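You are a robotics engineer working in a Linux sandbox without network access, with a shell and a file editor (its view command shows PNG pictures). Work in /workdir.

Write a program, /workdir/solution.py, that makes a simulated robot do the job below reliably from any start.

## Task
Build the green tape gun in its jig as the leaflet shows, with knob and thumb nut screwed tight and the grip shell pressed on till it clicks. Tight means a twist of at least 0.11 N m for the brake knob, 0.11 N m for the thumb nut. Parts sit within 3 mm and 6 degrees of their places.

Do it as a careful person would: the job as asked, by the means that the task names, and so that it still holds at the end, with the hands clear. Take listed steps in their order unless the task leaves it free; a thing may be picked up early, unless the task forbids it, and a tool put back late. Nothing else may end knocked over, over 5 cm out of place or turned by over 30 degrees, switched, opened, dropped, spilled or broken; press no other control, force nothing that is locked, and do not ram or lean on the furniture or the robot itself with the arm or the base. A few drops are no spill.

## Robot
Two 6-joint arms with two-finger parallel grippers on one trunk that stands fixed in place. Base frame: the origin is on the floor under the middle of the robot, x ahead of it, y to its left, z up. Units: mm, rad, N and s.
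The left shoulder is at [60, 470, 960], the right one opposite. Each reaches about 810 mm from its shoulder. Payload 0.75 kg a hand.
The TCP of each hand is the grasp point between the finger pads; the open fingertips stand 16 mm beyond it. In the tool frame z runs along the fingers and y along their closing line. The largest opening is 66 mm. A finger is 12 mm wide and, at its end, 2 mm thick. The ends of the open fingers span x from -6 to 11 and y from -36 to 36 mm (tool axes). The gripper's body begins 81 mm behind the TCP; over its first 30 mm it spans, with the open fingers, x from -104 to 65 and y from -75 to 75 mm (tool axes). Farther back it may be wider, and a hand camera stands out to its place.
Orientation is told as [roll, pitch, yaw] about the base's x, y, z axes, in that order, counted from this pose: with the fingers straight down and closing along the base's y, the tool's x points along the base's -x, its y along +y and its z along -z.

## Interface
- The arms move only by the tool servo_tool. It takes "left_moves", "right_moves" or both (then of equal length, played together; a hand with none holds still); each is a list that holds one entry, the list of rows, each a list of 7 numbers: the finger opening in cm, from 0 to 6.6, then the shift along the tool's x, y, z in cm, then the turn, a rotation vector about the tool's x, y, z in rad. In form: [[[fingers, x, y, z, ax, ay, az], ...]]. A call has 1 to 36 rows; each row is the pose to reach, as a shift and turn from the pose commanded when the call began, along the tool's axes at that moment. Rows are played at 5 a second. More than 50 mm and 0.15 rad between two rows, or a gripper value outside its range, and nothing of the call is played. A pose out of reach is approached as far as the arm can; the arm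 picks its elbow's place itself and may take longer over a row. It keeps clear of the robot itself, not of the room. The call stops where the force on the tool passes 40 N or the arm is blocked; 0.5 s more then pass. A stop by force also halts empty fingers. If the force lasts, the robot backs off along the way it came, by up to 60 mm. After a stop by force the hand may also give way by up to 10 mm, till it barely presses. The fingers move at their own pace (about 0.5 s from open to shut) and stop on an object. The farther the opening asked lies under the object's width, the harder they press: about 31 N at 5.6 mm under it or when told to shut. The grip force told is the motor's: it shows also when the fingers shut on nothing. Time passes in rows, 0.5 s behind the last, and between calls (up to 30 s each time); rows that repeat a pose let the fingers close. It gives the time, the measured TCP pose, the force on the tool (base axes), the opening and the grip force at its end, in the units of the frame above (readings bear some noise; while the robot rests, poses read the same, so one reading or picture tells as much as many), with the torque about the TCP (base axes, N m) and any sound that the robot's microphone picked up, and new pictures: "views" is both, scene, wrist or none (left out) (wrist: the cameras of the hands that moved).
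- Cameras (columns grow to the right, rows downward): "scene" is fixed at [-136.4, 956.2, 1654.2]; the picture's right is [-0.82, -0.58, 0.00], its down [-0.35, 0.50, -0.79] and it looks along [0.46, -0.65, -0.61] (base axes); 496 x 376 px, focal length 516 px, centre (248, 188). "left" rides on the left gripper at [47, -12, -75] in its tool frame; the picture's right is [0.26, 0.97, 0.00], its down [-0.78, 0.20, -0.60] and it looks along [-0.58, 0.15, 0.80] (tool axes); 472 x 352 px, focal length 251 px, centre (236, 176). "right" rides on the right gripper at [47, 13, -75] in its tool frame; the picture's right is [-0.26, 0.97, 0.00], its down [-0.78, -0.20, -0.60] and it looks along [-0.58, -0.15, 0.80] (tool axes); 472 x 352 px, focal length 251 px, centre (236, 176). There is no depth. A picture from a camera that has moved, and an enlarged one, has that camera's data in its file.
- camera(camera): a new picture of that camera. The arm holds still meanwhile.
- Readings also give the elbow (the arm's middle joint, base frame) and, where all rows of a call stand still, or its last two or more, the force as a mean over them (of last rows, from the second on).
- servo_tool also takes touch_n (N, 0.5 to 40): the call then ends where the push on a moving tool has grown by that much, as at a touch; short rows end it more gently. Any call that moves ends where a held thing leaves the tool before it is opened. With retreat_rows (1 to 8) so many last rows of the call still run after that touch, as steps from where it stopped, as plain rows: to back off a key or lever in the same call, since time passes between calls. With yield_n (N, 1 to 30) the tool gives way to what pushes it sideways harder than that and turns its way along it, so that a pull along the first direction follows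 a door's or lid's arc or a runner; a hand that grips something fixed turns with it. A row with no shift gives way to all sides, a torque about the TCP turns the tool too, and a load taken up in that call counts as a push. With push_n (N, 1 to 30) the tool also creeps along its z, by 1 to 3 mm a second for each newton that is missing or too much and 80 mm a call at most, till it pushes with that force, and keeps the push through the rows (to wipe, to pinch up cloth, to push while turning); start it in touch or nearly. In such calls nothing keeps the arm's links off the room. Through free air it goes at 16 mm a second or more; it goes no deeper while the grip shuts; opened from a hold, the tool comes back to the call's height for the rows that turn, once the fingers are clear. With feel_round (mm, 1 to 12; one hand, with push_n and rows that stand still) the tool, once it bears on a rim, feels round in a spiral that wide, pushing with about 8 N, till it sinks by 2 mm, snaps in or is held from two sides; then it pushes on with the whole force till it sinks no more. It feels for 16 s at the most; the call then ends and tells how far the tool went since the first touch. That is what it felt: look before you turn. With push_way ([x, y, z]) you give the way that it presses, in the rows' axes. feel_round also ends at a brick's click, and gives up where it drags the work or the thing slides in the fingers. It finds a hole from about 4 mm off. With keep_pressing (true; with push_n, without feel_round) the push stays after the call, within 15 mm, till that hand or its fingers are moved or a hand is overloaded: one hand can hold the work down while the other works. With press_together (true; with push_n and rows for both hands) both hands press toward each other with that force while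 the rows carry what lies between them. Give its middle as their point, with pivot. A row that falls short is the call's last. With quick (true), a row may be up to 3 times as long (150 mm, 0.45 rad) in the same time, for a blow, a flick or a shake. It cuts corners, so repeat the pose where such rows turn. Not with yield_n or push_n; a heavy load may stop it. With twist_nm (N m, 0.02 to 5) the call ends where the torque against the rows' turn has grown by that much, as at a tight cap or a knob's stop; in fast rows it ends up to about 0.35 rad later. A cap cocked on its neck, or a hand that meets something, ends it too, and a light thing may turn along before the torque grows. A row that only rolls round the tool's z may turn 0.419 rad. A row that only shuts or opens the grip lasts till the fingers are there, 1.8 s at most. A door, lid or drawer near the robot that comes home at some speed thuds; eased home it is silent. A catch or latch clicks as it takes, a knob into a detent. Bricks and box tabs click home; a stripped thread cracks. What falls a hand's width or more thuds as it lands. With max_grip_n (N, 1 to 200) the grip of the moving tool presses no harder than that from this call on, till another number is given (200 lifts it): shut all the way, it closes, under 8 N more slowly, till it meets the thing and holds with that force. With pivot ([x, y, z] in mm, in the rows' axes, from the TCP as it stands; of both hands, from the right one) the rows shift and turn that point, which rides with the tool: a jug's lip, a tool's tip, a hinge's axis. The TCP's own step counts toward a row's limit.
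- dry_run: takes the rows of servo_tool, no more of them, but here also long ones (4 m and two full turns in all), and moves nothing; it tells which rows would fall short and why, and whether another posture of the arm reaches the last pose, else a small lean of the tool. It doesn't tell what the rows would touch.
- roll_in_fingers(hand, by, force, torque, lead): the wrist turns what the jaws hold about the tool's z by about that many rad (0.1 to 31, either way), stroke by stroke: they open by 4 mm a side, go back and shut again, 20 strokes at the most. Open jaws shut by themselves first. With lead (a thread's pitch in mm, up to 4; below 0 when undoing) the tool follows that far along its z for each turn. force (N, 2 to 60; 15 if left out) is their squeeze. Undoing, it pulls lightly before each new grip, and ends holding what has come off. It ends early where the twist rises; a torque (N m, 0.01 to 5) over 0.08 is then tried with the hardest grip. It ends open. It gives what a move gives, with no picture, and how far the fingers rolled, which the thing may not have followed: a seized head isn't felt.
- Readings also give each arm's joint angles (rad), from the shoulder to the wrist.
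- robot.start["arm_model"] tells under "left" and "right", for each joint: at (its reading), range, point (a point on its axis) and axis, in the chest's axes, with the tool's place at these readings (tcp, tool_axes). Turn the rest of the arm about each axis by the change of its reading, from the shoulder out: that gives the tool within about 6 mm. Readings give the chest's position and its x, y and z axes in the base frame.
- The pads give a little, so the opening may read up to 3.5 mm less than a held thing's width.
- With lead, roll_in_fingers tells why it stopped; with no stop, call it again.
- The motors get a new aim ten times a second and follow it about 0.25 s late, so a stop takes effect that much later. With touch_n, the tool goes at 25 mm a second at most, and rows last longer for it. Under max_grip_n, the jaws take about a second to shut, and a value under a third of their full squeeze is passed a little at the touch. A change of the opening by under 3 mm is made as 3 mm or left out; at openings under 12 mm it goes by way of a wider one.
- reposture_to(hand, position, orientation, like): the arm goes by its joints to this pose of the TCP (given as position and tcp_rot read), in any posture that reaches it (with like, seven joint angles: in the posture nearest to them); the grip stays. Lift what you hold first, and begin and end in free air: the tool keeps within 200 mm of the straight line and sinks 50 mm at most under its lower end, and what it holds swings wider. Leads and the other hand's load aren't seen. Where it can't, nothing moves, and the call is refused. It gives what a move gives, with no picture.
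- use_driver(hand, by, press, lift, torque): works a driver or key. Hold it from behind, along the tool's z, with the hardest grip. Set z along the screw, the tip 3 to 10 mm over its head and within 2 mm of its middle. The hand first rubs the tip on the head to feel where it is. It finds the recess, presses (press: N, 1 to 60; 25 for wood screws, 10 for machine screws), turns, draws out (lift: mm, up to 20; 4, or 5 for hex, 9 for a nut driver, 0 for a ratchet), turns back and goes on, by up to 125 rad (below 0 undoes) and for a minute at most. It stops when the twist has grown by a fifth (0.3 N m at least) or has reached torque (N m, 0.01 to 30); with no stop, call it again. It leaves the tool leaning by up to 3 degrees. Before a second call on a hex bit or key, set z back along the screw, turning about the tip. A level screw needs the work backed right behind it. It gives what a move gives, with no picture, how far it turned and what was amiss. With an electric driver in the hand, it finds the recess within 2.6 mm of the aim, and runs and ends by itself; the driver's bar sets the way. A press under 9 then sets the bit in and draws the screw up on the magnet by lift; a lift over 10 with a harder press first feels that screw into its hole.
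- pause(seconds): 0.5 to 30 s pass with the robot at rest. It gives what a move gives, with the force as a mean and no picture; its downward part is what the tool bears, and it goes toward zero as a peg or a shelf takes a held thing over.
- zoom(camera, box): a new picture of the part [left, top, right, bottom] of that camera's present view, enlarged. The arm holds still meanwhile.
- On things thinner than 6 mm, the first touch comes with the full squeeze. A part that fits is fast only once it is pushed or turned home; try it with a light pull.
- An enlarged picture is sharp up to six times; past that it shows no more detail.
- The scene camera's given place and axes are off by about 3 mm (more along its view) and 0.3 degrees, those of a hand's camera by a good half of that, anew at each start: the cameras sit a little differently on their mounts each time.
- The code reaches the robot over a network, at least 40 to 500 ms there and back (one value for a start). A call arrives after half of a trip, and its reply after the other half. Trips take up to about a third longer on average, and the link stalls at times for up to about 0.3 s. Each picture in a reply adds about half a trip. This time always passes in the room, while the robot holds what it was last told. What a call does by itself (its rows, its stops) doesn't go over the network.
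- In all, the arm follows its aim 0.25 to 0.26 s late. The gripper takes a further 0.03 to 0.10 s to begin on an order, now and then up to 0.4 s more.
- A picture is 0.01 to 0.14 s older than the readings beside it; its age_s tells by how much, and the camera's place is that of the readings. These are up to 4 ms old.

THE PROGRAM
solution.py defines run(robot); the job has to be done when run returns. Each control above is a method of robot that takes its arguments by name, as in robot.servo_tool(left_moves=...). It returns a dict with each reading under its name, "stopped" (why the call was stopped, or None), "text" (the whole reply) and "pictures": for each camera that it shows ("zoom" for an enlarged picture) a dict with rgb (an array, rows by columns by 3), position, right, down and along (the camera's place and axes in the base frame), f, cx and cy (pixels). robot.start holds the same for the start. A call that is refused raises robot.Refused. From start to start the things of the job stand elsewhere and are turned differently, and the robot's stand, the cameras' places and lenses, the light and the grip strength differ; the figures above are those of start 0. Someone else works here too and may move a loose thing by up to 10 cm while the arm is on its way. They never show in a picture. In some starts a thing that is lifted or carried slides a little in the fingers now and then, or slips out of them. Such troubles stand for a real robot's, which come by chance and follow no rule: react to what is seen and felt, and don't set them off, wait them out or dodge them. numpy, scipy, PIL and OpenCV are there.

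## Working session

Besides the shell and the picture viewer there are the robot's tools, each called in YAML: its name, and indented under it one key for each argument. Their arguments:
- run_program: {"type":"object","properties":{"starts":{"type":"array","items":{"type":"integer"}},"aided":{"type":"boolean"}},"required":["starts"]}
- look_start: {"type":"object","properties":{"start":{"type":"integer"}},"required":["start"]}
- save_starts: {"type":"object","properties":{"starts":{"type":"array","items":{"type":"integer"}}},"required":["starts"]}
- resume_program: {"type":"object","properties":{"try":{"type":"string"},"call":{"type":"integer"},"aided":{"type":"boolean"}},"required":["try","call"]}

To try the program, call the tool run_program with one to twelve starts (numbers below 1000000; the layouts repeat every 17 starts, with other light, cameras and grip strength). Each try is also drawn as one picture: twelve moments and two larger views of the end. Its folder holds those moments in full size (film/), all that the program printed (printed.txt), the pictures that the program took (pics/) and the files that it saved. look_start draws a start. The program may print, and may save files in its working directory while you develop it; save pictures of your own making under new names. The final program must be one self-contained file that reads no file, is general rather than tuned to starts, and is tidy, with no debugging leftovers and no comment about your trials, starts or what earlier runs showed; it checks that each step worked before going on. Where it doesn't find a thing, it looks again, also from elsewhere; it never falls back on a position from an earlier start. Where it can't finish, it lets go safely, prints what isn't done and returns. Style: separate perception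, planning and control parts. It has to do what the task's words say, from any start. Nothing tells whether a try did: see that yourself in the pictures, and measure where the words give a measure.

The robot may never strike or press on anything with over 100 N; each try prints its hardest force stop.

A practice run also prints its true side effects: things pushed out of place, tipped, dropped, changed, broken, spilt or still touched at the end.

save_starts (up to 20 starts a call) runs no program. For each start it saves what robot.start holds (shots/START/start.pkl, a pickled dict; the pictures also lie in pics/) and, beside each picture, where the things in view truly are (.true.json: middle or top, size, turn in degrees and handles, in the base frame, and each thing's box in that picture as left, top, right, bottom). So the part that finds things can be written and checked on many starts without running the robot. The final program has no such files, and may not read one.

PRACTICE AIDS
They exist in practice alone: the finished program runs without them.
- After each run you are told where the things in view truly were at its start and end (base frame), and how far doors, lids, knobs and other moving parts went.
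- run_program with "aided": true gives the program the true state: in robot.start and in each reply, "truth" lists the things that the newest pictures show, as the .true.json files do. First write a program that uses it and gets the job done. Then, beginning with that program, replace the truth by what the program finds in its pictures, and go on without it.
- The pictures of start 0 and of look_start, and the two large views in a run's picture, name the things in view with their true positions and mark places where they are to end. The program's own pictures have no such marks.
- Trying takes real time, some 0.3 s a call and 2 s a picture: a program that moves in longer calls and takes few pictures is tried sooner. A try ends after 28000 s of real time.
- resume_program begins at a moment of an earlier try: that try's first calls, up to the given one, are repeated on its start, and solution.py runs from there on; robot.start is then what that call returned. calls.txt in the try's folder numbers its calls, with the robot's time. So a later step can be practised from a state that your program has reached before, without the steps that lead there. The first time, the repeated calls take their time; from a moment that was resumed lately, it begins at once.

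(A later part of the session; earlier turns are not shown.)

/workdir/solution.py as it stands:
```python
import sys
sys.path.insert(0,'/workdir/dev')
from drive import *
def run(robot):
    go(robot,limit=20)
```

run_program:
  starts: [68,70,71,72,74,77,84,82]
  aided: true

```text
start 68: the program ran to its end; ended at 2035 s after 892 calls; force stops 0; side effects: none; picture: runs/034_start68/film.png
truly, at the start (base frame, mm): felt washer middle [430.0, 275.0, 765.0], turned -90.0 degrees; tape hub middle [415.0, 429.0, 784.0], turned 94.0 degrees; red tape roll middle [557.0, 386.0, 778.0], turned -114.0 degrees; rubber roller middle [445.0, -60.0, 780.0], turned -90.0 degrees; guide roller middle [662.0, -123.0, 747.0], turned -94.0 degrees; tape wiper middle [574.0, -175.0, 762.0], turned -103.0 degrees; cheek plate middle [530.0, -155.0, 765.0], turned -91.0 degrees; brake knob middle [545.0, 266.0, 762.0], turned -7.0 degrees; thumb nut middle [448.0, -240.0, 760.0], turned -6.0 degrees; grip shell middle [603.0, -262.0, 759.0], turned -112.0 degrees; tape gun board middle [505.0, 100.0, 757.0], turned -90.0 degrees; tape gun frame middle [514.0, 89.0, 793.0], turned -90.0 degrees
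truly, at the end (base frame, mm): tape hub middle [551.0, 176.0, 791.0], turned 35.0 degrees; red tape roll middle [551.0, 176.0, 788.0], turned -137.0 degrees; rubber roller middle [473.0, 126.0, 783.0], turned -102.0 degrees; guide roller middle [489.0, 95.0, 783.0], turned 133.0 degrees; tape wiper middle [447.0, 173.0, 783.0], turned -62.0 degrees; cheek plate middle [472.0, 126.0, 812.0], turned -62.0 degrees; brake knob middle [551.0, 175.0, 830.0], turned 167.0 degrees; thumb nut middle [472.0, 126.0, 822.0], turned -59.0 degrees; grip shell middle [546.0, 27.0, 790.0], turned -90.0 degrees
truly, parts that move: orange gun brake knob turns from 0 (shut) to 180 (open) degrees: 0 at the start, 0 to 0 on the way, 0 at the end; orange gun hub turns from 0 (shut) to 360 (open) degrees: -0 at the start, -0 to -0 on the way, -0 at the end; orange gun tape guide turns from 0 (shut) to 38 (open) degrees: -0.2 at the start, -0.2 to -0.2 on the way, -0.2 at the end; orange gun roller turns from 0 (shut) to 360 (open) degrees: -0 at the start, -0 to -0 on the way, -0 at the end; orange gun wiper turns from -20 (shut) to 50 (open) degrees: 0 at the start, 0 to 0 on the way, 0 at the end; first clear tape length turns from 0 (shut) to 140 (open) degrees: -0 at the start, -0 to -0 on the way, -0 at the end; second clear tape length turns from 0 (shut) to 140 (open) degrees: 0 at the start, 0 to 0 on the way, 0 at the end
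washer: not where it was
washer: not where it was
knob: the other hand could not take it over
knob: the other hand could not take it over
knob: the other hand could not take it over
knob: the other hand could not take it over
shell: slipped out of the fingers
shell: slipped out of the fingers
shell: it did not go onto its post
LEFT [] calls 892 cpu 363

start 70: the program ran to its end; ended at 1674 s after 741 calls; force stops 0; side effects: none; picture: runs/034_start70/film.png
truly, at the start (base frame, mm): felt washer middle [430.0, 175.0, 765.0], turned -90.0 degrees; tape hub middle [337.0, 214.0, 778.0], turned 95.0 degrees; red tape roll middle [587.0, 321.0, 778.0], turned 81.0 degrees; rubber roller middle [487.0, -164.0, 780.0], turned -117.0 degrees; guide roller middle [442.0, -192.0, 780.0], turned -17.0 degrees; tape wiper middle [533.0, -386.0, 745.0], turned -5.0 degrees; cheek plate middle [530.0, -255.0, 765.0], turned -90.0 degrees; brake knob middle [590.0, 225.0, 762.0], turned -121.0 degrees; thumb nut middle [399.0, 14.0, 760.0], turned 11.0 degrees; grip shell middle [600.0, -255.0, 761.0], turned -90.0 degrees; tape gun board middle [505.0, 0.0, 757.0], turned -90.0 degrees; tape gun frame middle [514.0, -11.0, 793.0], turned -90.0 degrees
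truly, at the end (base frame, mm): tape hub middle [550.0, 75.0, 791.0], turned -144.0 degrees; red tape roll middle [549.0, 75.0, 788.0], turned 64.0 degrees; rubber roller middle [471.0, 25.0, 783.0], turned -83.0 degrees; guide roller middle [488.0, -6.0, 783.0], turned 55.0 degrees; tape wiper middle [446.0, 72.0, 783.0], turned -62.0 degrees; cheek plate middle [472.0, 25.0, 812.0], turned -62.0 degrees; brake knob middle [550.0, 74.0, 830.0], turned -170.0 degrees; thumb nut middle [472.0, 25.0, 822.0], turned 19.0 degrees; grip shell middle [545.0, -74.0, 790.0], turned -90.0 degrees; orange gun brake knob middle [721.0, -464.0, 823.0], turned to 0.0 degrees (shut 0.0, open 180.0)
truly, parts that move: orange gun brake knob turns from 0 (shut) to 180 (open) degrees: 0 at the start, 0 to 0 on the way, 0 at the end; orange gun hub turns from 0 (shut) to 360 (open) degrees: -0 at the start, -0 to -0 on the way, -0 at the end; orange gun tape guide turns from 0 (shut) to 38 (open) degrees: -0.2 at the start, -0.2 to -0.2 on the way, -0.2 at the end; orange gun roller turns from 0 (shut) to 360 (open) degrees: -0 at the start, -0 to -0 on the way, -0 at the end; first clear tape length turns from 0 (shut) to 140 (open) degrees: -0 at the start, -0 to -0 on the way, -0 at the end; second clear tape length turns from 0 (shut) to 140 (open) degrees: 0 at the start, 0 to 0 on the way, 0 at the end
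nut: the arm was stopped (it could not keep to its way)
shell: not where it was
LEFT [] calls 741 cpu 215

start 71: the program ran to its end; ended at 1589 s after 721 calls; force stops 0; side effects: none; picture: runs/034_start71/film.png
truly, at the start (base frame, mm): felt washer middle [430.0, 175.0, 765.0], turned -90.0 degrees; tape hub middle [413.0, 371.0, 780.0], turned 37.0 degrees; red tape roll middle [582.0, 359.0, 776.0], turned 92.0 degrees; rubber roller middle [547.0, -170.0, 780.0], turned 154.0 degrees; guide roller middle [445.0, -225.0, 780.0], turned -90.0 degrees; cheek plate middle [530.0, -255.0, 765.0], turned -90.0 degrees; brake knob middle [578.0, 163.0, 762.0], turned 23.0 degrees; thumb nut middle [388.0, 37.0, 760.0], turned 159.0 degrees; grip shell middle [614.0, -294.0, 761.0], turned -61.0 degrees; tape gun frame middle [514.0, -11.0, 793.0], turned -90.0 degrees; tape gun board middle [505.0, 0.0, 757.0], turned -90.0 degrees; tape gun leaflet middle [765.0, 82.0, 873.0], turned -88.0 degrees
truly, at the end (base frame, mm): tape hub middle [551.0, 74.0, 791.0], turned -98.0 degrees; red tape roll middle [551.0, 74.0, 788.0], turned 27.0 degrees; rubber roller middle [472.0, 24.0, 783.0], turned 102.0 degrees; guide roller middle [488.0, -6.0, 783.0], turned -138.0 degrees; tape wiper middle [447.0, 72.0, 783.0], turned -62.0 degrees; cheek plate middle [472.0, 25.0, 812.0], turned -63.0 degrees; brake knob middle [551.0, 74.0, 830.0], turned 43.0 degrees; thumb nut middle [472.0, 25.0, 822.0], turned 143.0 degrees; grip shell middle [546.0, -74.0, 790.0], turned -91.0 degrees
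truly, parts that move: orange gun brake knob turns from 0 (shut) to 180 (open) degrees: 0 at the start, 0 to 0 on the way, 0 at the end; orange gun hub turns from 0 (shut) to 360 (open) degrees: -0 at the start, -0 to -0 on the way, -0 at the end; orange gun tape guide turns from 0 (shut) to 38 (open) degrees: -0.2 at the start, -0.2 to -0.2 on the way, -0.2 at the end; orange gun roller turns from 0 (shut) to 360 (open) degrees: -0 at the start, -0 to -0 on the way, -0 at the end
rubber: not where it was
shell: it did not go onto its post
LEFT [] calls 721 cpu 197

start 72: the program ran to its end; ended at 1666 s after 748 calls; force stops 0; side effects: none; picture: runs/034_start72/film.png
truly, at the start (base frame, mm): felt washer middle [480.0, 125.0, 765.0], turned -90.0 degrees; tape hub middle [480.0, 227.0, 784.0], turned 44.0 degrees; red tape roll middle [648.0, 324.0, 774.0], turned 70.0 degrees; rubber roller middle [526.0, -216.0, 780.0], turned 28.0 degrees; guide roller middle [495.0, -275.0, 780.0], turned -90.0 degrees; tape wiper middle [581.0, -407.0, 756.0], turned 176.0 degrees; cheek plate middle [580.0, -305.0, 765.0], turned -90.0 degrees; brake knob middle [675.0, -151.0, 762.0], turned -77.0 degrees; thumb nut middle [440.0, -15.0, 760.0], turned 50.0 degrees; grip shell middle [670.0, -336.0, 761.0], turned -34.0 degrees; tape gun board middle [555.0, -50.0, 757.0], turned -90.0 degrees; tape gun frame middle [564.0, -61.0, 793.0], turned -90.0 degrees
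truly, at the end (base frame, mm): tape hub middle [600.0, 24.0, 791.0], turned 111.0 degrees; red tape roll middle [599.0, 24.0, 788.0], turned -4.0 degrees; rubber roller middle [522.0, -25.0, 783.0], turned 60.0 degrees; cheek plate middle [521.0, -25.0, 812.0], turned -63.0 degrees; brake knob middle [600.0, 24.0, 830.0], turned -94.0 degrees; thumb nut middle [521.0, -25.0, 822.0], turned 18.0 degrees; grip shell middle [594.0, -124.0, 790.0], turned -91.0 degrees
truly, parts that move: clear tape end turns from 0 (shut) to 140 (open) degrees: 0 at the start, 0 to 0 on the way, 0 at the end; orange gun brake knob turns from 0 (shut) to 180 (open) degrees: 0 at the start, 0 to 0 on the way, 0 at the end; orange gun hub turns from 0 (shut) to 360 (open) degrees: -0 at the start, -0 to -0 on the way, -0 at the end; orange gun tape guide turns from 0 (shut) to 38 (open) degrees: -0.2 at the start, -0.2 to -0.2 on the way, -0.2 at the end; first clear tape length turns from 0 (shut) to 140 (open) degrees: -0 at the start, -0 to -0 on the way, -0 at the end; second clear tape length turns from 0 (shut) to 140 (open) degrees: 0 at the start, 0 to 0 on the way, 0 at the end; third clear tape length turns from 0 (shut) to 140 (open) degrees: 0 at the start, 0 to 0 on the way, 0 at the end; orange gun roller turns from 0 (shut) to 360 (open) degrees: -0 at the start, -0 to -0 on the way, -0 at the end
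guide: no hand can take it as it seems to lie
LEFT [] calls 748 cpu 229

start 74: the program ran to its end; ended at 1767 s after 720 calls; force stops 0; side effects: none; picture: runs/034_start74/film.png
truly, at the start (base frame, mm): felt washer middle [480.0, 125.0, 765.0], turned -90.0 degrees; tape hub middle [426.0, -38.0, 784.0], turned -90.0 degrees; red tape roll middle [602.0, 311.0, 776.0], turned -77.0 degrees; rubber roller middle [600.0, -213.0, 780.0], turned 35.0 degrees; guide roller middle [516.0, -240.0, 780.0], turned 79.0 degrees; tape wiper middle [547.0, -387.0, 759.0], turned -180.0 degrees; cheek plate middle [580.0, -305.0, 765.0], turned -90.0 degrees; brake knob middle [638.0, 133.0, 762.0], turned 88.0 degrees; thumb nut middle [460.0, -336.0, 760.0], turned 136.0 degrees; grip shell middle [650.0, -305.0, 761.0], turned -90.0 degrees; tape gun board middle [555.0, -50.0, 757.0], turned -90.0 degrees; tape gun frame middle [564.0, -61.0, 793.0], turned -90.0 degrees
truly, at the end (base frame, mm): tape hub middle [600.0, 25.0, 791.0], turned -103.0 degrees; red tape roll middle [601.0, 25.0, 788.0], turned -153.0 degrees; rubber roller middle [523.0, -26.0, 783.0], turned 119.0 degrees; guide roller middle [539.0, -56.0, 783.0], turned -178.0 degrees; tape wiper middle [497.0, 22.0, 783.0], turned -62.0 degrees; cheek plate middle [523.0, -26.0, 812.0], turned -61.0 degrees; brake knob middle [600.0, 25.0, 830.0], turned 106.0 degrees; thumb nut middle [523.0, -26.0, 822.0], turned -115.0 degrees; grip shell middle [597.0, -123.0, 790.0], turned -90.0 degrees
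truly, parts that move: first clear tape length turns from 0 (shut) to 140 (open) degrees: -0 at the start, -0 to -0 on the way, -0 at the end; orange gun brake knob turns from 0 (shut) to 180 (open) degrees: 0 at the start, 0 to 0 on the way, 0 at the end; orange gun hub turns from 0 (shut) to 360 (open) degrees: -0 at the start, -0 to -0 on the way, -0 at the end; orange gun tape guide turns from 0 (shut) to 38 (open) degrees: -0.2 at the start, -0.2 to -0.2 on the way, -0.2 at the end; orange gun roller turns from 0 (shut) to 360 (open) degrees: -0 at the start, -0 to -0 on the way, -0 at the end; second clear tape length turns from 0 (shut) to 140 (open) degrees: 0 at the start, 0 to 0 on the way, 0 at the end; third clear tape length turns from 0 (shut) to 140 (open) degrees: 0 at the start, 0 to 0 on the way, 0 at the end
wiper: the other hand could not take it over
shell: it did not go onto its post
LEFT [] calls 720 cpu 178

start 77: the program ran to its end; ended at 1688 s after 710 calls; force stops 0; side effects: none; picture: runs/034_start77/film.png
truly, at the start (base frame, mm): felt washer middle [480.0, 125.0, 765.0], turned -90.0 degrees; tape hub middle [447.0, 217.0, 784.0], turned 151.0 degrees; red tape roll middle [624.0, 182.0, 778.0], turned 105.0 degrees; rubber roller middle [495.0, -210.0, 780.0], turned -90.0 degrees; guide roller middle [625.0, -232.0, 780.0], turned 52.0 degrees; tape wiper middle [571.0, -414.0, 753.0], turned -102.0 degrees; cheek plate middle [580.0, -305.0, 765.0], turned -90.0 degrees; brake knob middle [527.0, 113.0, 762.0], turned -90.0 degrees; thumb nut middle [440.0, 58.0, 760.0], turned 155.0 degrees; grip shell middle [654.0, -398.0, 761.0], turned 107.0 degrees; tape gun board middle [555.0, -50.0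, 757.0], turned -90.0 degrees; tape gun frame middle [564.0, -61.0, 793.0], turned -90.0 degrees
truly, at the end (base frame, mm): tape hub middle [600.0, 24.0, 791.0], turned -146.0 degrees; red tape roll middle [600.0, 24.0, 788.0], turned 133.0 degrees; rubber roller middle [522.0, -27.0, 783.0], turned -93.0 degrees; guide roller middle [539.0, -57.0, 783.0], turned 67.0 degrees; tape wiper middle [497.0, 21.0, 783.0], turned -61.0 degrees; cheek plate middle [522.0, -27.0, 812.0], turned -62.0 degrees; brake knob middle [600.0, 24.0, 830.0], turned -53.0 degrees; thumb nut middle [522.0, -27.0, 822.0], turned 111.0 degrees; grip shell middle [597.0, -124.0, 790.0], turned -90.0 degrees
truly, parts that move: clear tape end turns from 0 (shut) to 140 (open) degrees: 0 at the start, 0 to 0 on the way, 0 at the end; eighth clear tape length turns from 0 (shut) to 140 (open) degrees: 0 at the start, 0 to 0 on the way, 0 at the end; orange gun brake knob turns from 0 (shut) to 180 (open) degrees: 0 at the start, 0 to 0 on the way, 0 at the end; orange gun hub turns from 0 (shut) to 360 (open) degrees: -0 at the start, -0 to -0 on the way, -0 at the end; orange gun tape guide turns from 0 (shut) to 38 (open) degrees: -0.2 at the start, -0.2 to -0.2 on the way, -0.2 at the end; first clear tape length turns from 0 (shut) to 140 (open) degrees: -0 at the start, -0 to -0 on the way, -0 at the end; orange gun roller turns from 0 (shut) to 360 (open) degrees: -0 at the start, -0 to -0 on the way, -0 at the end
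LEFT [] calls 710 cpu 177

start 84: the program ran to its end; ended at 1943 s after 753 calls; force stops 0; side effects: none; picture: runs/034_start84/film.png
truly, at the start (base frame, mm): felt washer middle [480.0, 125.0, 765.0], turned -90.0 degrees; tape hub middle [381.0, 138.0, 770.0], turned 125.0 degrees; red tape roll middle [705.0, 262.0, 774.0], turned 41.0 degrees; rubber roller middle [678.0, -136.0, 780.0], turned 99.0 degrees; guide roller middle [539.0, -202.0, 780.0], turned 103.0 degrees; tape wiper middle [602.0, -400.0, 759.0], turned 32.0 degrees; cheek plate middle [580.0, -305.0, 765.0], turned -90.0 degrees; brake knob middle [676.0, 101.0, 762.0], turned 63.0 degrees; thumb nut middle [380.0, -116.0, 746.0], turned -171.0 degrees; grip shell middle [503.0, -408.0, 760.0], turned -127.0 degrees; tape gun frame middle [564.0, -61.0, 793.0], turned -90.0 degrees; tape gun board middle [555.0, -50.0, 757.0], turned -90.0 degrees
truly, at the end (base frame, mm): tape hub middle [601.0, 24.0, 791.0], turned -157.0 degrees; red tape roll middle [601.0, 24.0, 788.0], turned 15.0 degrees; rubber roller middle [524.0, -25.0, 783.0], turned 59.0 degrees; guide roller middle [539.0, -56.0, 783.0], turned 83.0 degrees; tape wiper middle [499.0, 22.0, 783.0], turned -63.0 degrees; cheek plate middle [523.0, -26.0, 812.0], turned 117.0 degrees; brake knob middle [602.0, 23.0, 830.0], turned 46.0 degrees; thumb nut middle [523.0, -26.0, 822.0], turned 97.0 degrees; grip shell middle [596.0, -124.0, 790.0], turned -91.0 degrees
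truly, parts that move: first clear tape length turns from 0 (shut) to 140 (open) degrees: -0 at the start, -0 to -0 on the way, -0 at the end; orange gun hub turns from 0 (shut) to 360 (open) degrees: -0 at the start, -0 to -0 on the way, -0 at the end; orange gun tape guide turns from 0 (shut) to 38 (open) degrees: -0.2 at the start, -0.2 to -0.2 on the way, -0.2 at the end; second clear tape length turns from 0 (shut) to 140 (open) degrees: 0 at the start, 0 to 0 on the way, 0 at the end; third clear tape length turns from 0 (shut) to 140 (open) degrees: 0 at the start, 0 to 0 on the way, 0 at the end; orange gun roller turns from 0 (shut) to 360 (open) degrees: -0 at the start, -0 to -0 on the way, -0 at the end; orange gun brake knob turns from 0 (shut) to 180 (open) degrees: 0 at the start, 0 to 0 on the way, 0 at the end
shell: it did not go onto its post
LEFT [] calls 753 cpu 186

start 82: the program ran to its end; ended at 1686 s after 718 calls; force stops 0; side effects: none; picture: runs/034_start82/film.png
truly, at the start (base frame, mm): felt washer middle [480.0, 225.0, 765.0], turned -90.0 degrees; tape hub middle [408.0, 96.0, 781.0], turned -155.0 degrees; red tape roll middle [526.0, 396.0, 778.0], turned -57.0 degrees; rubber roller middle [495.0, -110.0, 780.0], turned -90.0 degrees; guide roller middle [535.0, -166.0, 780.0], turned 20.0 degrees; tape wiper middle [577.0, -321.0, 765.0], turned 11.0 degrees; cheek plate middle [580.0, -205.0, 765.0], turned -90.0 degrees; brake knob middle [661.0, 213.0, 762.0], turned -138.0 degrees; thumb nut middle [465.0, -297.0, 760.0], turned 81.0 degrees; grip shell middle [700.0, -288.0, 755.0], turned -102.0 degrees; tape gun board middle [555.0, 50.0, 757.0], turned -90.0 degrees; tape gun frame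 middle [564.0, 39.0, 793.0], turned -90.0 degrees
truly, at the end (base frame, mm): tape hub middle [600.0, 123.0, 791.0], turned -44.0 degrees; red tape roll middle [599.0, 124.0, 788.0], turned -116.0 degrees; rubber roller middle [521.0, 74.0, 783.0], turned -107.0 degrees; guide roller middle [537.0, 43.0, 783.0], turned -28.0 degrees; tape wiper middle [496.0, 122.0, 783.0], turned -63.0 degrees; cheek plate middle [521.0, 74.0, 812.0], turned -63.0 degrees; brake knob middle [600.0, 123.0, 830.0], turned -140.0 degrees; thumb nut middle [521.0, 74.0, 822.0], turned 176.0 degrees; grip shell middle [594.0, -25.0, 790.0], turned -91.0 degrees
truly, parts that move: orange gun brake knob turns from 0 (shut) to 180 (open) degrees: 0 at the start, 0 to 0 on the way, 0 at the end; orange gun hub turns from 0 (shut) to 360 (open) degrees: -0 at the start, -0 to -0 on the way, -0 at the end; first clear tape length turns from 0 (shut) to 140 (open) degrees: -0 at the start, -0 to -0 on the way, -0 at the end; orange gun tape guide turns from 0 (shut) to 38 (open) degrees: -0.2 at the start, -0.2 to -0.2 on the way, -0.2 at the end; second clear tape length turns from 0 (shut) to 140 (open) degrees: 0 at the start, 0 to 0 on the way, 0 at the end; third clear tape length turns from 0 (shut) to 140 (open) degrees: 0 at the start, 0 to 0 on the way, 0 at the end; orange gun roller turns from 0 (shut) to 360 (open) degrees: -0 at the start, -0 to -0 on the way, -0 at the end
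LEFT [] calls 718 cpu 210
```

```bash
cd /workdir && ./odd.py 034 | cut -c1-190 | head -150
```

```text
##### 034_start68
[31 82s] seen washer v1 sup 0.31 sc -0.0 [-172.6 191.4 4.1] t 15 ([-75, 175, 11], 0, -90) n2
[36 90s] seen washer v2 sup 0.34 sc -1.2 [-152.1 206.6 21.3] t 90 ([-75, 175, 11], 0, -90) n4
!! washer: not where it was
[67 185s] seen washer v3 sup 0.41 sc 0.3 [-156.5 218.1 -4.7] t 13 ([-75, 175, 11], 0, -90) n2
[72 194s] seen washer v4 sup 0.38 sc -1.7 [-189.3 196.6 4.2] t 90 ([-75, 175, 11], 0, -90) n4
!! washer: not where it was
[157 373s] seen hub v11 sup 0.76 sc 10.5 [-91.2 327.7 33. ] t 1 ([-90, 329, 30], 0, 94) n2
[164 384s] unregistered left [0. 0.] [-139.1 288.5 173.7]
[209 463s] at grasp roll left [3.4 -0.7 2.8] 0.7 0.0
[213 467s] unregistered left [0. 0.] [-19.6 293.7 151.3]
[259 547s] held knob v24 sup 0.57 sc 1.9 [40.9 156.5 39.2] t 138 ([38, 166, 50], 0, -6) n2 in [2.6 2.6 10.8] w 29.2
[259 547s] move knob left hand over
[265 578s] offered knob v25 sup 0.42 sc 0.9 [-45.4 -115.4 186. ] t 133 ([-46, -114, 187], 84, 18) n2 in [-6.8 2.3 20.1] w 29.2
[265 578s] at grasp knob right [-17.5 59. -48.7]
[270 585s] unregistered left [0. 0.] [-96.3 -35.5 153.1]
[270 585s] held knob v26 sup 0.57 sc 2.8 [-40.6 -121.1 191.9] t 59 ([-46, -114, 187], 84, 18) n2 in [-6.8 2.3 20.1] w 28.9
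!! knob: the other hand could not take it over
[270 585s] move knob left hand over
[275 606s] offered knob v27 sup 0.38 sc -1.5 [-39.3 -122.6 195.4] t 58 ([-44, -115, 189], 85, 18) n2 in [-6.2 2.1 18.7] w 28.9
[275 606s] at grasp knob right [-0.7 36.2 -24.3]
[280 613s] unregistered left [0. 0.] [-94.5 -36.5 154.8]
[280 613s] held knob v28 sup 0.63 sc 4.8 [-36.6 -124.6 193.3] t 97 ([-44, -115, 189], 85, 18) n2 in [-6.2 2.1 18.7] w 28.9
!! knob: the other hand could not take it over
[280 613s] move knob left hand over
[285 642s] offered knob v29 sup 0.71 sc 6.3 [-41.4 -185.7 189.8] t 85 ([-41, -182, 189], 86, 6) n2 in [-6.2 2.8 22.1] w 28.9
[285 642s] at grasp knob right [-11.1 82.9 3.9]
[290 653s] unregistered left [0. 0.] [-35.3 -87.6 164.1]
[290 653s] held knob v30 sup 0.68 sc 3.4 [-42.9 -196.3 190.7] t 94 ([-41, -182, 189], 86, 6) n2 in [0.9 3. 13.2] w 28.9
!! knob: the other hand could not take it over
[290 653s] move knob left hand over
[296 678s] unregistered right [0. 0.] [4.5 -256.2 168.2]
[296 678s] offered knob v31 sup 0.78 sc 4.6 [-40. -117.1 188.6] t 87 ([-42, -114, 189], 86, 6) n2 in [-4.3 2.5 23.1] w 28.9
[296 678s] at grasp knob right [-6.1 79.9 1. ]
[302 689s] unregistered left [0. 0.] [-36.4 -18.7 164.6]
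[302 689s] held knob v32 sup 0.74 sc 5.5 [-42.4 -112.4 186.7] t 86 ([-41, -114, 189], 86, 6) n2 in [3.6 3.1 14.7] w 28.9
!! knob: the other hand could not take it over
[396 986s] at grasp guide right [0.9 -1.6 -0.1] 19.2 0
[401 990s] unregistered right [0. 0.] [124.6 -231.6 126. ]
<428 servo_tool> stopped in row 5 (right hand): the held thing left the tool; the commanded pose is now the measured one
[491 1145s] at grasp wiper right [0.9 1. -0.3] 4.5 1.5
[496 1150s] move wiper right hand over
[501 1164s] offered wiper v51 sup 0.75 sc 4.2 [-43.8 -12.4 173.8] t 150 ([-46, -10, 176], 151, -35) n2 in [3.9 18.7 18.7] w 13.3
[520 1190s] unregistered right [0. 0.] [-109.1 -138.9 143.2]
[578 1307s] move cheek right hand over
[740 1716s] at grasp shell right [-0.5 -0.3 0.2] 3.8 1.5
<743 servo_tool> stopped in row 7 (right hand): the held thing left the tool; the commanded pose is now the measured one
!! shell: slipped out of the fingers
[777 1806s] at grasp shell right [0.5 0.3 -0.4] 3.8 1.5
<780 servo_tool> stopped in row 7 (right hand): the held thing left the tool; the commanded pose is now the measured one
!! shell: slipped out of the fingers
[813 1899s] at grasp shell right [-0.6 1. 1.1] 4.8 1.5
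!! shell: it did not go onto its post
<879 servo_tool> left hand out of reach, approached as far as the arm can: row 11 (row 11: the arm can't take that pose 
!! LEFT [] calls 892 cpu 363
was50/28 hub351/152 rol432/197 kno516/247 gui961/390 rub1049/440 wip1122/484 che1275/567 nut1380/629 she1690/733 2025
##### 034_start70
[134 262s] unregistered left [0. 0.] [2. 338.4 142.4]
[142 274s] unregistered left [0. 0.] [10.4 339.4 145. ]
[142 274s] held roll v13 sup 0.81 sc 4.8 [85.4 321.2 60.4] t 2 ([83, 320, 63], 0, 82) n1 in [10.4 -43.5 25.2] w 12.6
[177 334s] unregistered left [0. 0.] [63.2 286. 125. ]
[387 861s] at grasp wiper right [-0. 0.8 -0.5] 5.2 1.3
[392 866s] move wiper right hand over
[397 878s] offered wiper v38 sup 0.80 sc 6.8 [-47.9 12. 174.9] t 131 ([-53, 13, 174], 131, -19) n2 in [21.8 0.2 19.5] w 51.2
[444 961s] move cheek right hand over
[517 1076s] held nut v54 sup 0.48 sc 3.5 [-32. 25.6 73.8] t 4 ([-33, 25, 74], 0, -10) n4 in [4.2 0. 13.5] w 23.0
<519 servo_tool> right hand out of reach, approached as far as the arm can: row 12 (row 12: the arm would meet the other
<520 reposture_to> stopped (left hand): the arm was blocked (forearm on the other arm); the commanded pose is now the me
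<521 servo_tool> right hand out of reach, approached as far as the arm can: row 5 (row 5: the arm would meet the other a
!! nut: the arm was stopped (it could not keep to its way)
[642 1470s] seen shell v59 sup 0.49 sc -0.7 [84.2 -226.8 7.6] t 0 ([82, -202, 7], 0, -89) n2
[647 1478s] seen shell v60 sup 0.48 sc 1.5 [84. -226.9 7.8] t 0 ([82, -202, 7], 0, -89) n4
!! shell: not where it was
[684 1578s] at grasp shell right [0. 0.2 0.1] 3.3 0.3
!! LEFT [] calls 741 cpu 215
was49/28 hub153/79 rol244/130 kno315/172 gui671/277 rub758/327 wip839/379 che935/433 nut1016/484 she1449/637 1665
##### 034_start71
[74 159s] unregistered left [0. 0.] [-75.2 313.8 153.9]
[83 173s] unregistered left [0. 0.] [-72.2 315.3 162.3]
[124 256s] unregistered left [0. 0.] [15.7 330.6 150.4]
[131 266s] unregistered left [0. 0.] [18. 333.1 152. ]
[168 335s] seen knob v18 sup 0.76 sc 11.5 [71.3 164.9 10.9] t 0 ([73, 163, 8], 0, 23) n2
[338 764s] seen rubber v32 sup 0.37 sc -5.7 [43.1 -165.4 20.6] t 0 ([-48, -194, 26], 0, 127) n2
[343 771s] seen rubber v33 sup 0.42 sc -2.4 [12.7 -193.8 24.5] t 90 ([-48, -194, 26], 0, 127) n4
!! rubber: not where it was
[414 907s] lower rubber 9 [0.5 1. 3.7] [-6. -4.6 9.2]
[432 942s] at grasp wiper right [-0.8 -1.3 -1.1] 2.7 1.3
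[437 946s] move wiper right hand over
[490 1041s] move cheek right hand over
[641 1452s] at grasp shell right [1.6 -0.3 1.1] 4.4 0.3
[676 1507s] lower shell 9 [-0.3 -0.1 2.4] [1.2 1.2 4.5]
!! shell: it did not go onto its post
!! LEFT [] calls 721 cpu 197
was49/28 hub138/70 rol235/120 kno316/163 gui656/278 rub749/334 wip914/421 che1014/478 nut1100/531 she1427/634 1579
##### 034_start72
[39 93s] held washer v2 sup 0.71 sc 4.1 [-74.6 179.5 45.1] t 1 ([-77, 178, 46], 1, -94) n2 in [2.7 -0.5 12.4] w 33.3
[129 249s] unregistered left [0. 0.] [-0.1 334.8 113.8]
[135 256s] unregistered left [0. 0.] [8.4 340.5 117.2]
[146 280s] unregistered left [0. 0.] [-19.8 140.7 151.8]
[168 319s] at grasp knob right [-0.1 -0.6 -0.8] 5.3 0.4
!! guide: no hand can take it as it seems to lie
[369 856s] seen rubber v29 sup 0.23 sc -12.4 [-25.3 -163.7 25.3] t 0 ([-30, -245, 26], 0, 47) n2
[429 954s] seen wiper v37 sup 0.63 sc 7.5 [25.5 -361.7 -2.1] t 67 ([26, -362, 1], 67, 176) n2
[432 960s] seen wiper v38 sup 0.78 sc 9.8 [27.5 -363.4 3.6] t 68 ([26, -362, 1], 67, 176) n2
[439 980s] at grasp wiper right [-0.8 0.1 -0.7] 2.6 1.3
[444 985s] held wiper v40 sup 0.69 sc 4.8 [30.2 -363.8 40.6] t 64 ([27, -361, 44], 66, 176) n2 in [-10.7 -1.1 24.3] w 51.2
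[444 985s] move wiper right hand over
[449 997s] offered wiper v41 sup 0.76 sc 4.2 [-68.4 137.6 196.7] t 61 ([-71, 139, 199], 60, -157) n2 in [-13.4 -2.2 28.1] w 51.2
[461 1011s] unregistered right [0. 0.] [-176.9 28.1 159.9]
[500 1087s] move cheek right hand over
[562 1184s] held nut v55 sup 0.73 sc 4.8 [-113.3 39. 43.6] t 1 ([-114, 36, 45], 0, 50) n2 in [4.9 0.2 16. ] w 23.0
[677 1530s] move shell right set down
!! LEFT [] calls 748 cpu 229
was47/28 hub152/81 rol231/125 kno297/160 gui693/291 rub840/364 wip936/424 che1059/489 nut1153/548 she1500/664 1657
##### 034_start74
[40 104s] held washer v2 sup 0.70 sc 4.2 [-73.5 178.3 48.6] t 1 ([-76, 177, 50], 0, -90) n2 in [2.8 -0.1 12.1] w 33.6
[99 220s] held hub v9 sup 0.59 sc 5.5 [45.3 74.8 105. ] t 0 ([45, 75, 103], 1, -104) n3 in [19.8 -0. 27.8] w 20.9
[118 264s] unregistered left [0. 0.] [-37.6 315. 117.9]
[126 277s] unregistered left [0. 0.] [-27.5 322.9 122.1]
[126 277s] held roll v12 sup 0.77 sc 5.8 [47. 362.3 60.5] t 13 ([47, 359, 61], 14, -82) n1 in [13.6 -42.1 21.9] w 13.6
[131 295s] unregistered left [0. 0.] [-27.1 131.6 155.4]
[137 304s] unregistered left [0. 0.] [-24.5 132.3 161. ]
[145 316s] unregistered left [0. 0.] [-25.2 131.1 147.6]
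[164 353s] unregistered left [0. 0.] [10.5 265.2 73.5]
[166 358s] at grasp knob left [-1. -0. -1.] 2.7 0.4
[171 363s] unregistered left [0. 0.] [19.5 253.4 76.7]
[311 808s] held guide v25 sup 0.68 sc 2.2 [-35.3 -190.6 63.7] t 4 ([-39, -188, 66], 1, 77) n2 in [9.6 -1.3 22.1] w 13.1
[405 980s] seen wiper v35 sup 0.59 sc 3.2 [-7.4 -336.7 -1. ] t 90 ([-8, -337, 5], 90, 180) n2
[413 996s] at grasp wiper right [-1. -0.2 -4.6] 2.9 1.5
[418 1002s] held wiper v36 sup 0.62 sc 6.4 [-5.7 -344.7 36.1] t 86 ([-6, -345, 43], 90, 179) n2 in [3.2 -16.5 25.8] w 14.3
[418 1002s] move wiper right hand over
[424 1022s] offered wiper v37 sup 0.49 sc 0.1 [-102.7 64.1 170.3] t 63 ([-110, 67, 169], 113, 13) n2 in [12.1 -18. 26.7] w 14.0
[424 1022s] at grasp wiper left [41.3 -30.3 -6.2]
[429 1032s] held wiper v38 sup 0.78 sc 8.3 [-110.5 69.8 162.5] t 67 ([-110, 67, 169], 113, 14) n2 in [12.1 -18. 26.7] w 13.6
!! wiper: the other hand could not take it over
[429 1032s] move wiper right hand over
[434 1042s] offered wiper v39 sup 0.75 sc 6.9 [-103.6 64.3 169.8] t 66 ([-111, 67, 169], 113, 15) n2 in [11.5 -20.4 26.3] w 13.3
[487 1154s] move cheek right hand over
[659 1648s] at grasp shell right [-0.7 -0.2 -0.6] 6.3 0.9
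[669 1665s] held shell v60 sup 0.55 sc 3.9 [40.4 -72.8 41.4] t 1 ([41, -73, 42], 8, -90) n3 in [31.3 -1.2 30.8] w 32.2
!! shell: it did not go onto its post
!! LEFT [] calls 720 cpu 178
was54/28 hub162/74 rol244/114 kno335/159 gui771/297 rub865/346 wip963/401 che1118/476 nut1219/527 she1610/645 1758
##### 034_start77
[38 95s] held washer v2 sup 0.75 sc 4.7 [-73.1 176.4 47.4] t 1 ([-76, 175, 49], 1, -92) n2 in [3.1 0.8 11.8] w 33.4
[188 370s] seen knob v20 sup 0.78 sc 6.4 [-28.2 165.7 9. ] t 0 ([-28, 163, 8], 0, -90) n2
[400 905s] lower rubber 9 [-0.5 -0.2 2.9] [-6.3 -4.9 9.5]
[416 936s] seen wiper v36 sup 0.82 sc 11.8 [16.5 -365.9 1.7] t 90 ([16, -365, -2], 90, -101) n2
[425 950s] held wiper v37 sup 0.86 sc 8.8 [14.2 -363.6 38.9] t 90 ([14, -364, 36], 89, -102) n2 in [21.6 0.3 19.3] w 51.3
[425 950s] move wiper right hand over
```

```bash
cd /workdir && cat build.py && wc -l src/*.py && ls runs | tail -10
```

```text
import glob,sys,re
def code(): return ''.join(open(f).read().rstrip()+'\n\n\n' for f in sorted(glob.glob('/workdir/src/*.py'))).rstrip()+'\n'
def final():
    s=re.sub(r'    def trace\(self, \*what\):\n        pass\n\n','',code())
    s=re.sub(r'^ *self\.trace\(.*\)\n','',s,flags=re.M)
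    compile(s,'solution.py','exec'); return s
if __name__=='__main__':
    open('/workdir/dev/sol.py','w').write(code())
    if len(sys.argv)>1: open(sys.argv[1],'w').write(final())
    19 src/00_header.py
   174 src/10_geometry.py
   159 src/20_shapes.py
   145 src/25_models.py
   347 src/30_fit.py
   300 src/35_search.py
   116 src/37_measure.py
    95 src/40_calibration.py
   173 src/45_scene.py
   563 src/50_planning.py
   213 src/60_control.py
   560 src/80_job.py
  2864 total
032_start65
033_start65
034_start68
034_start70
034_start71
034_start72
034_start74
034_start77
034_start82
034_start84
```

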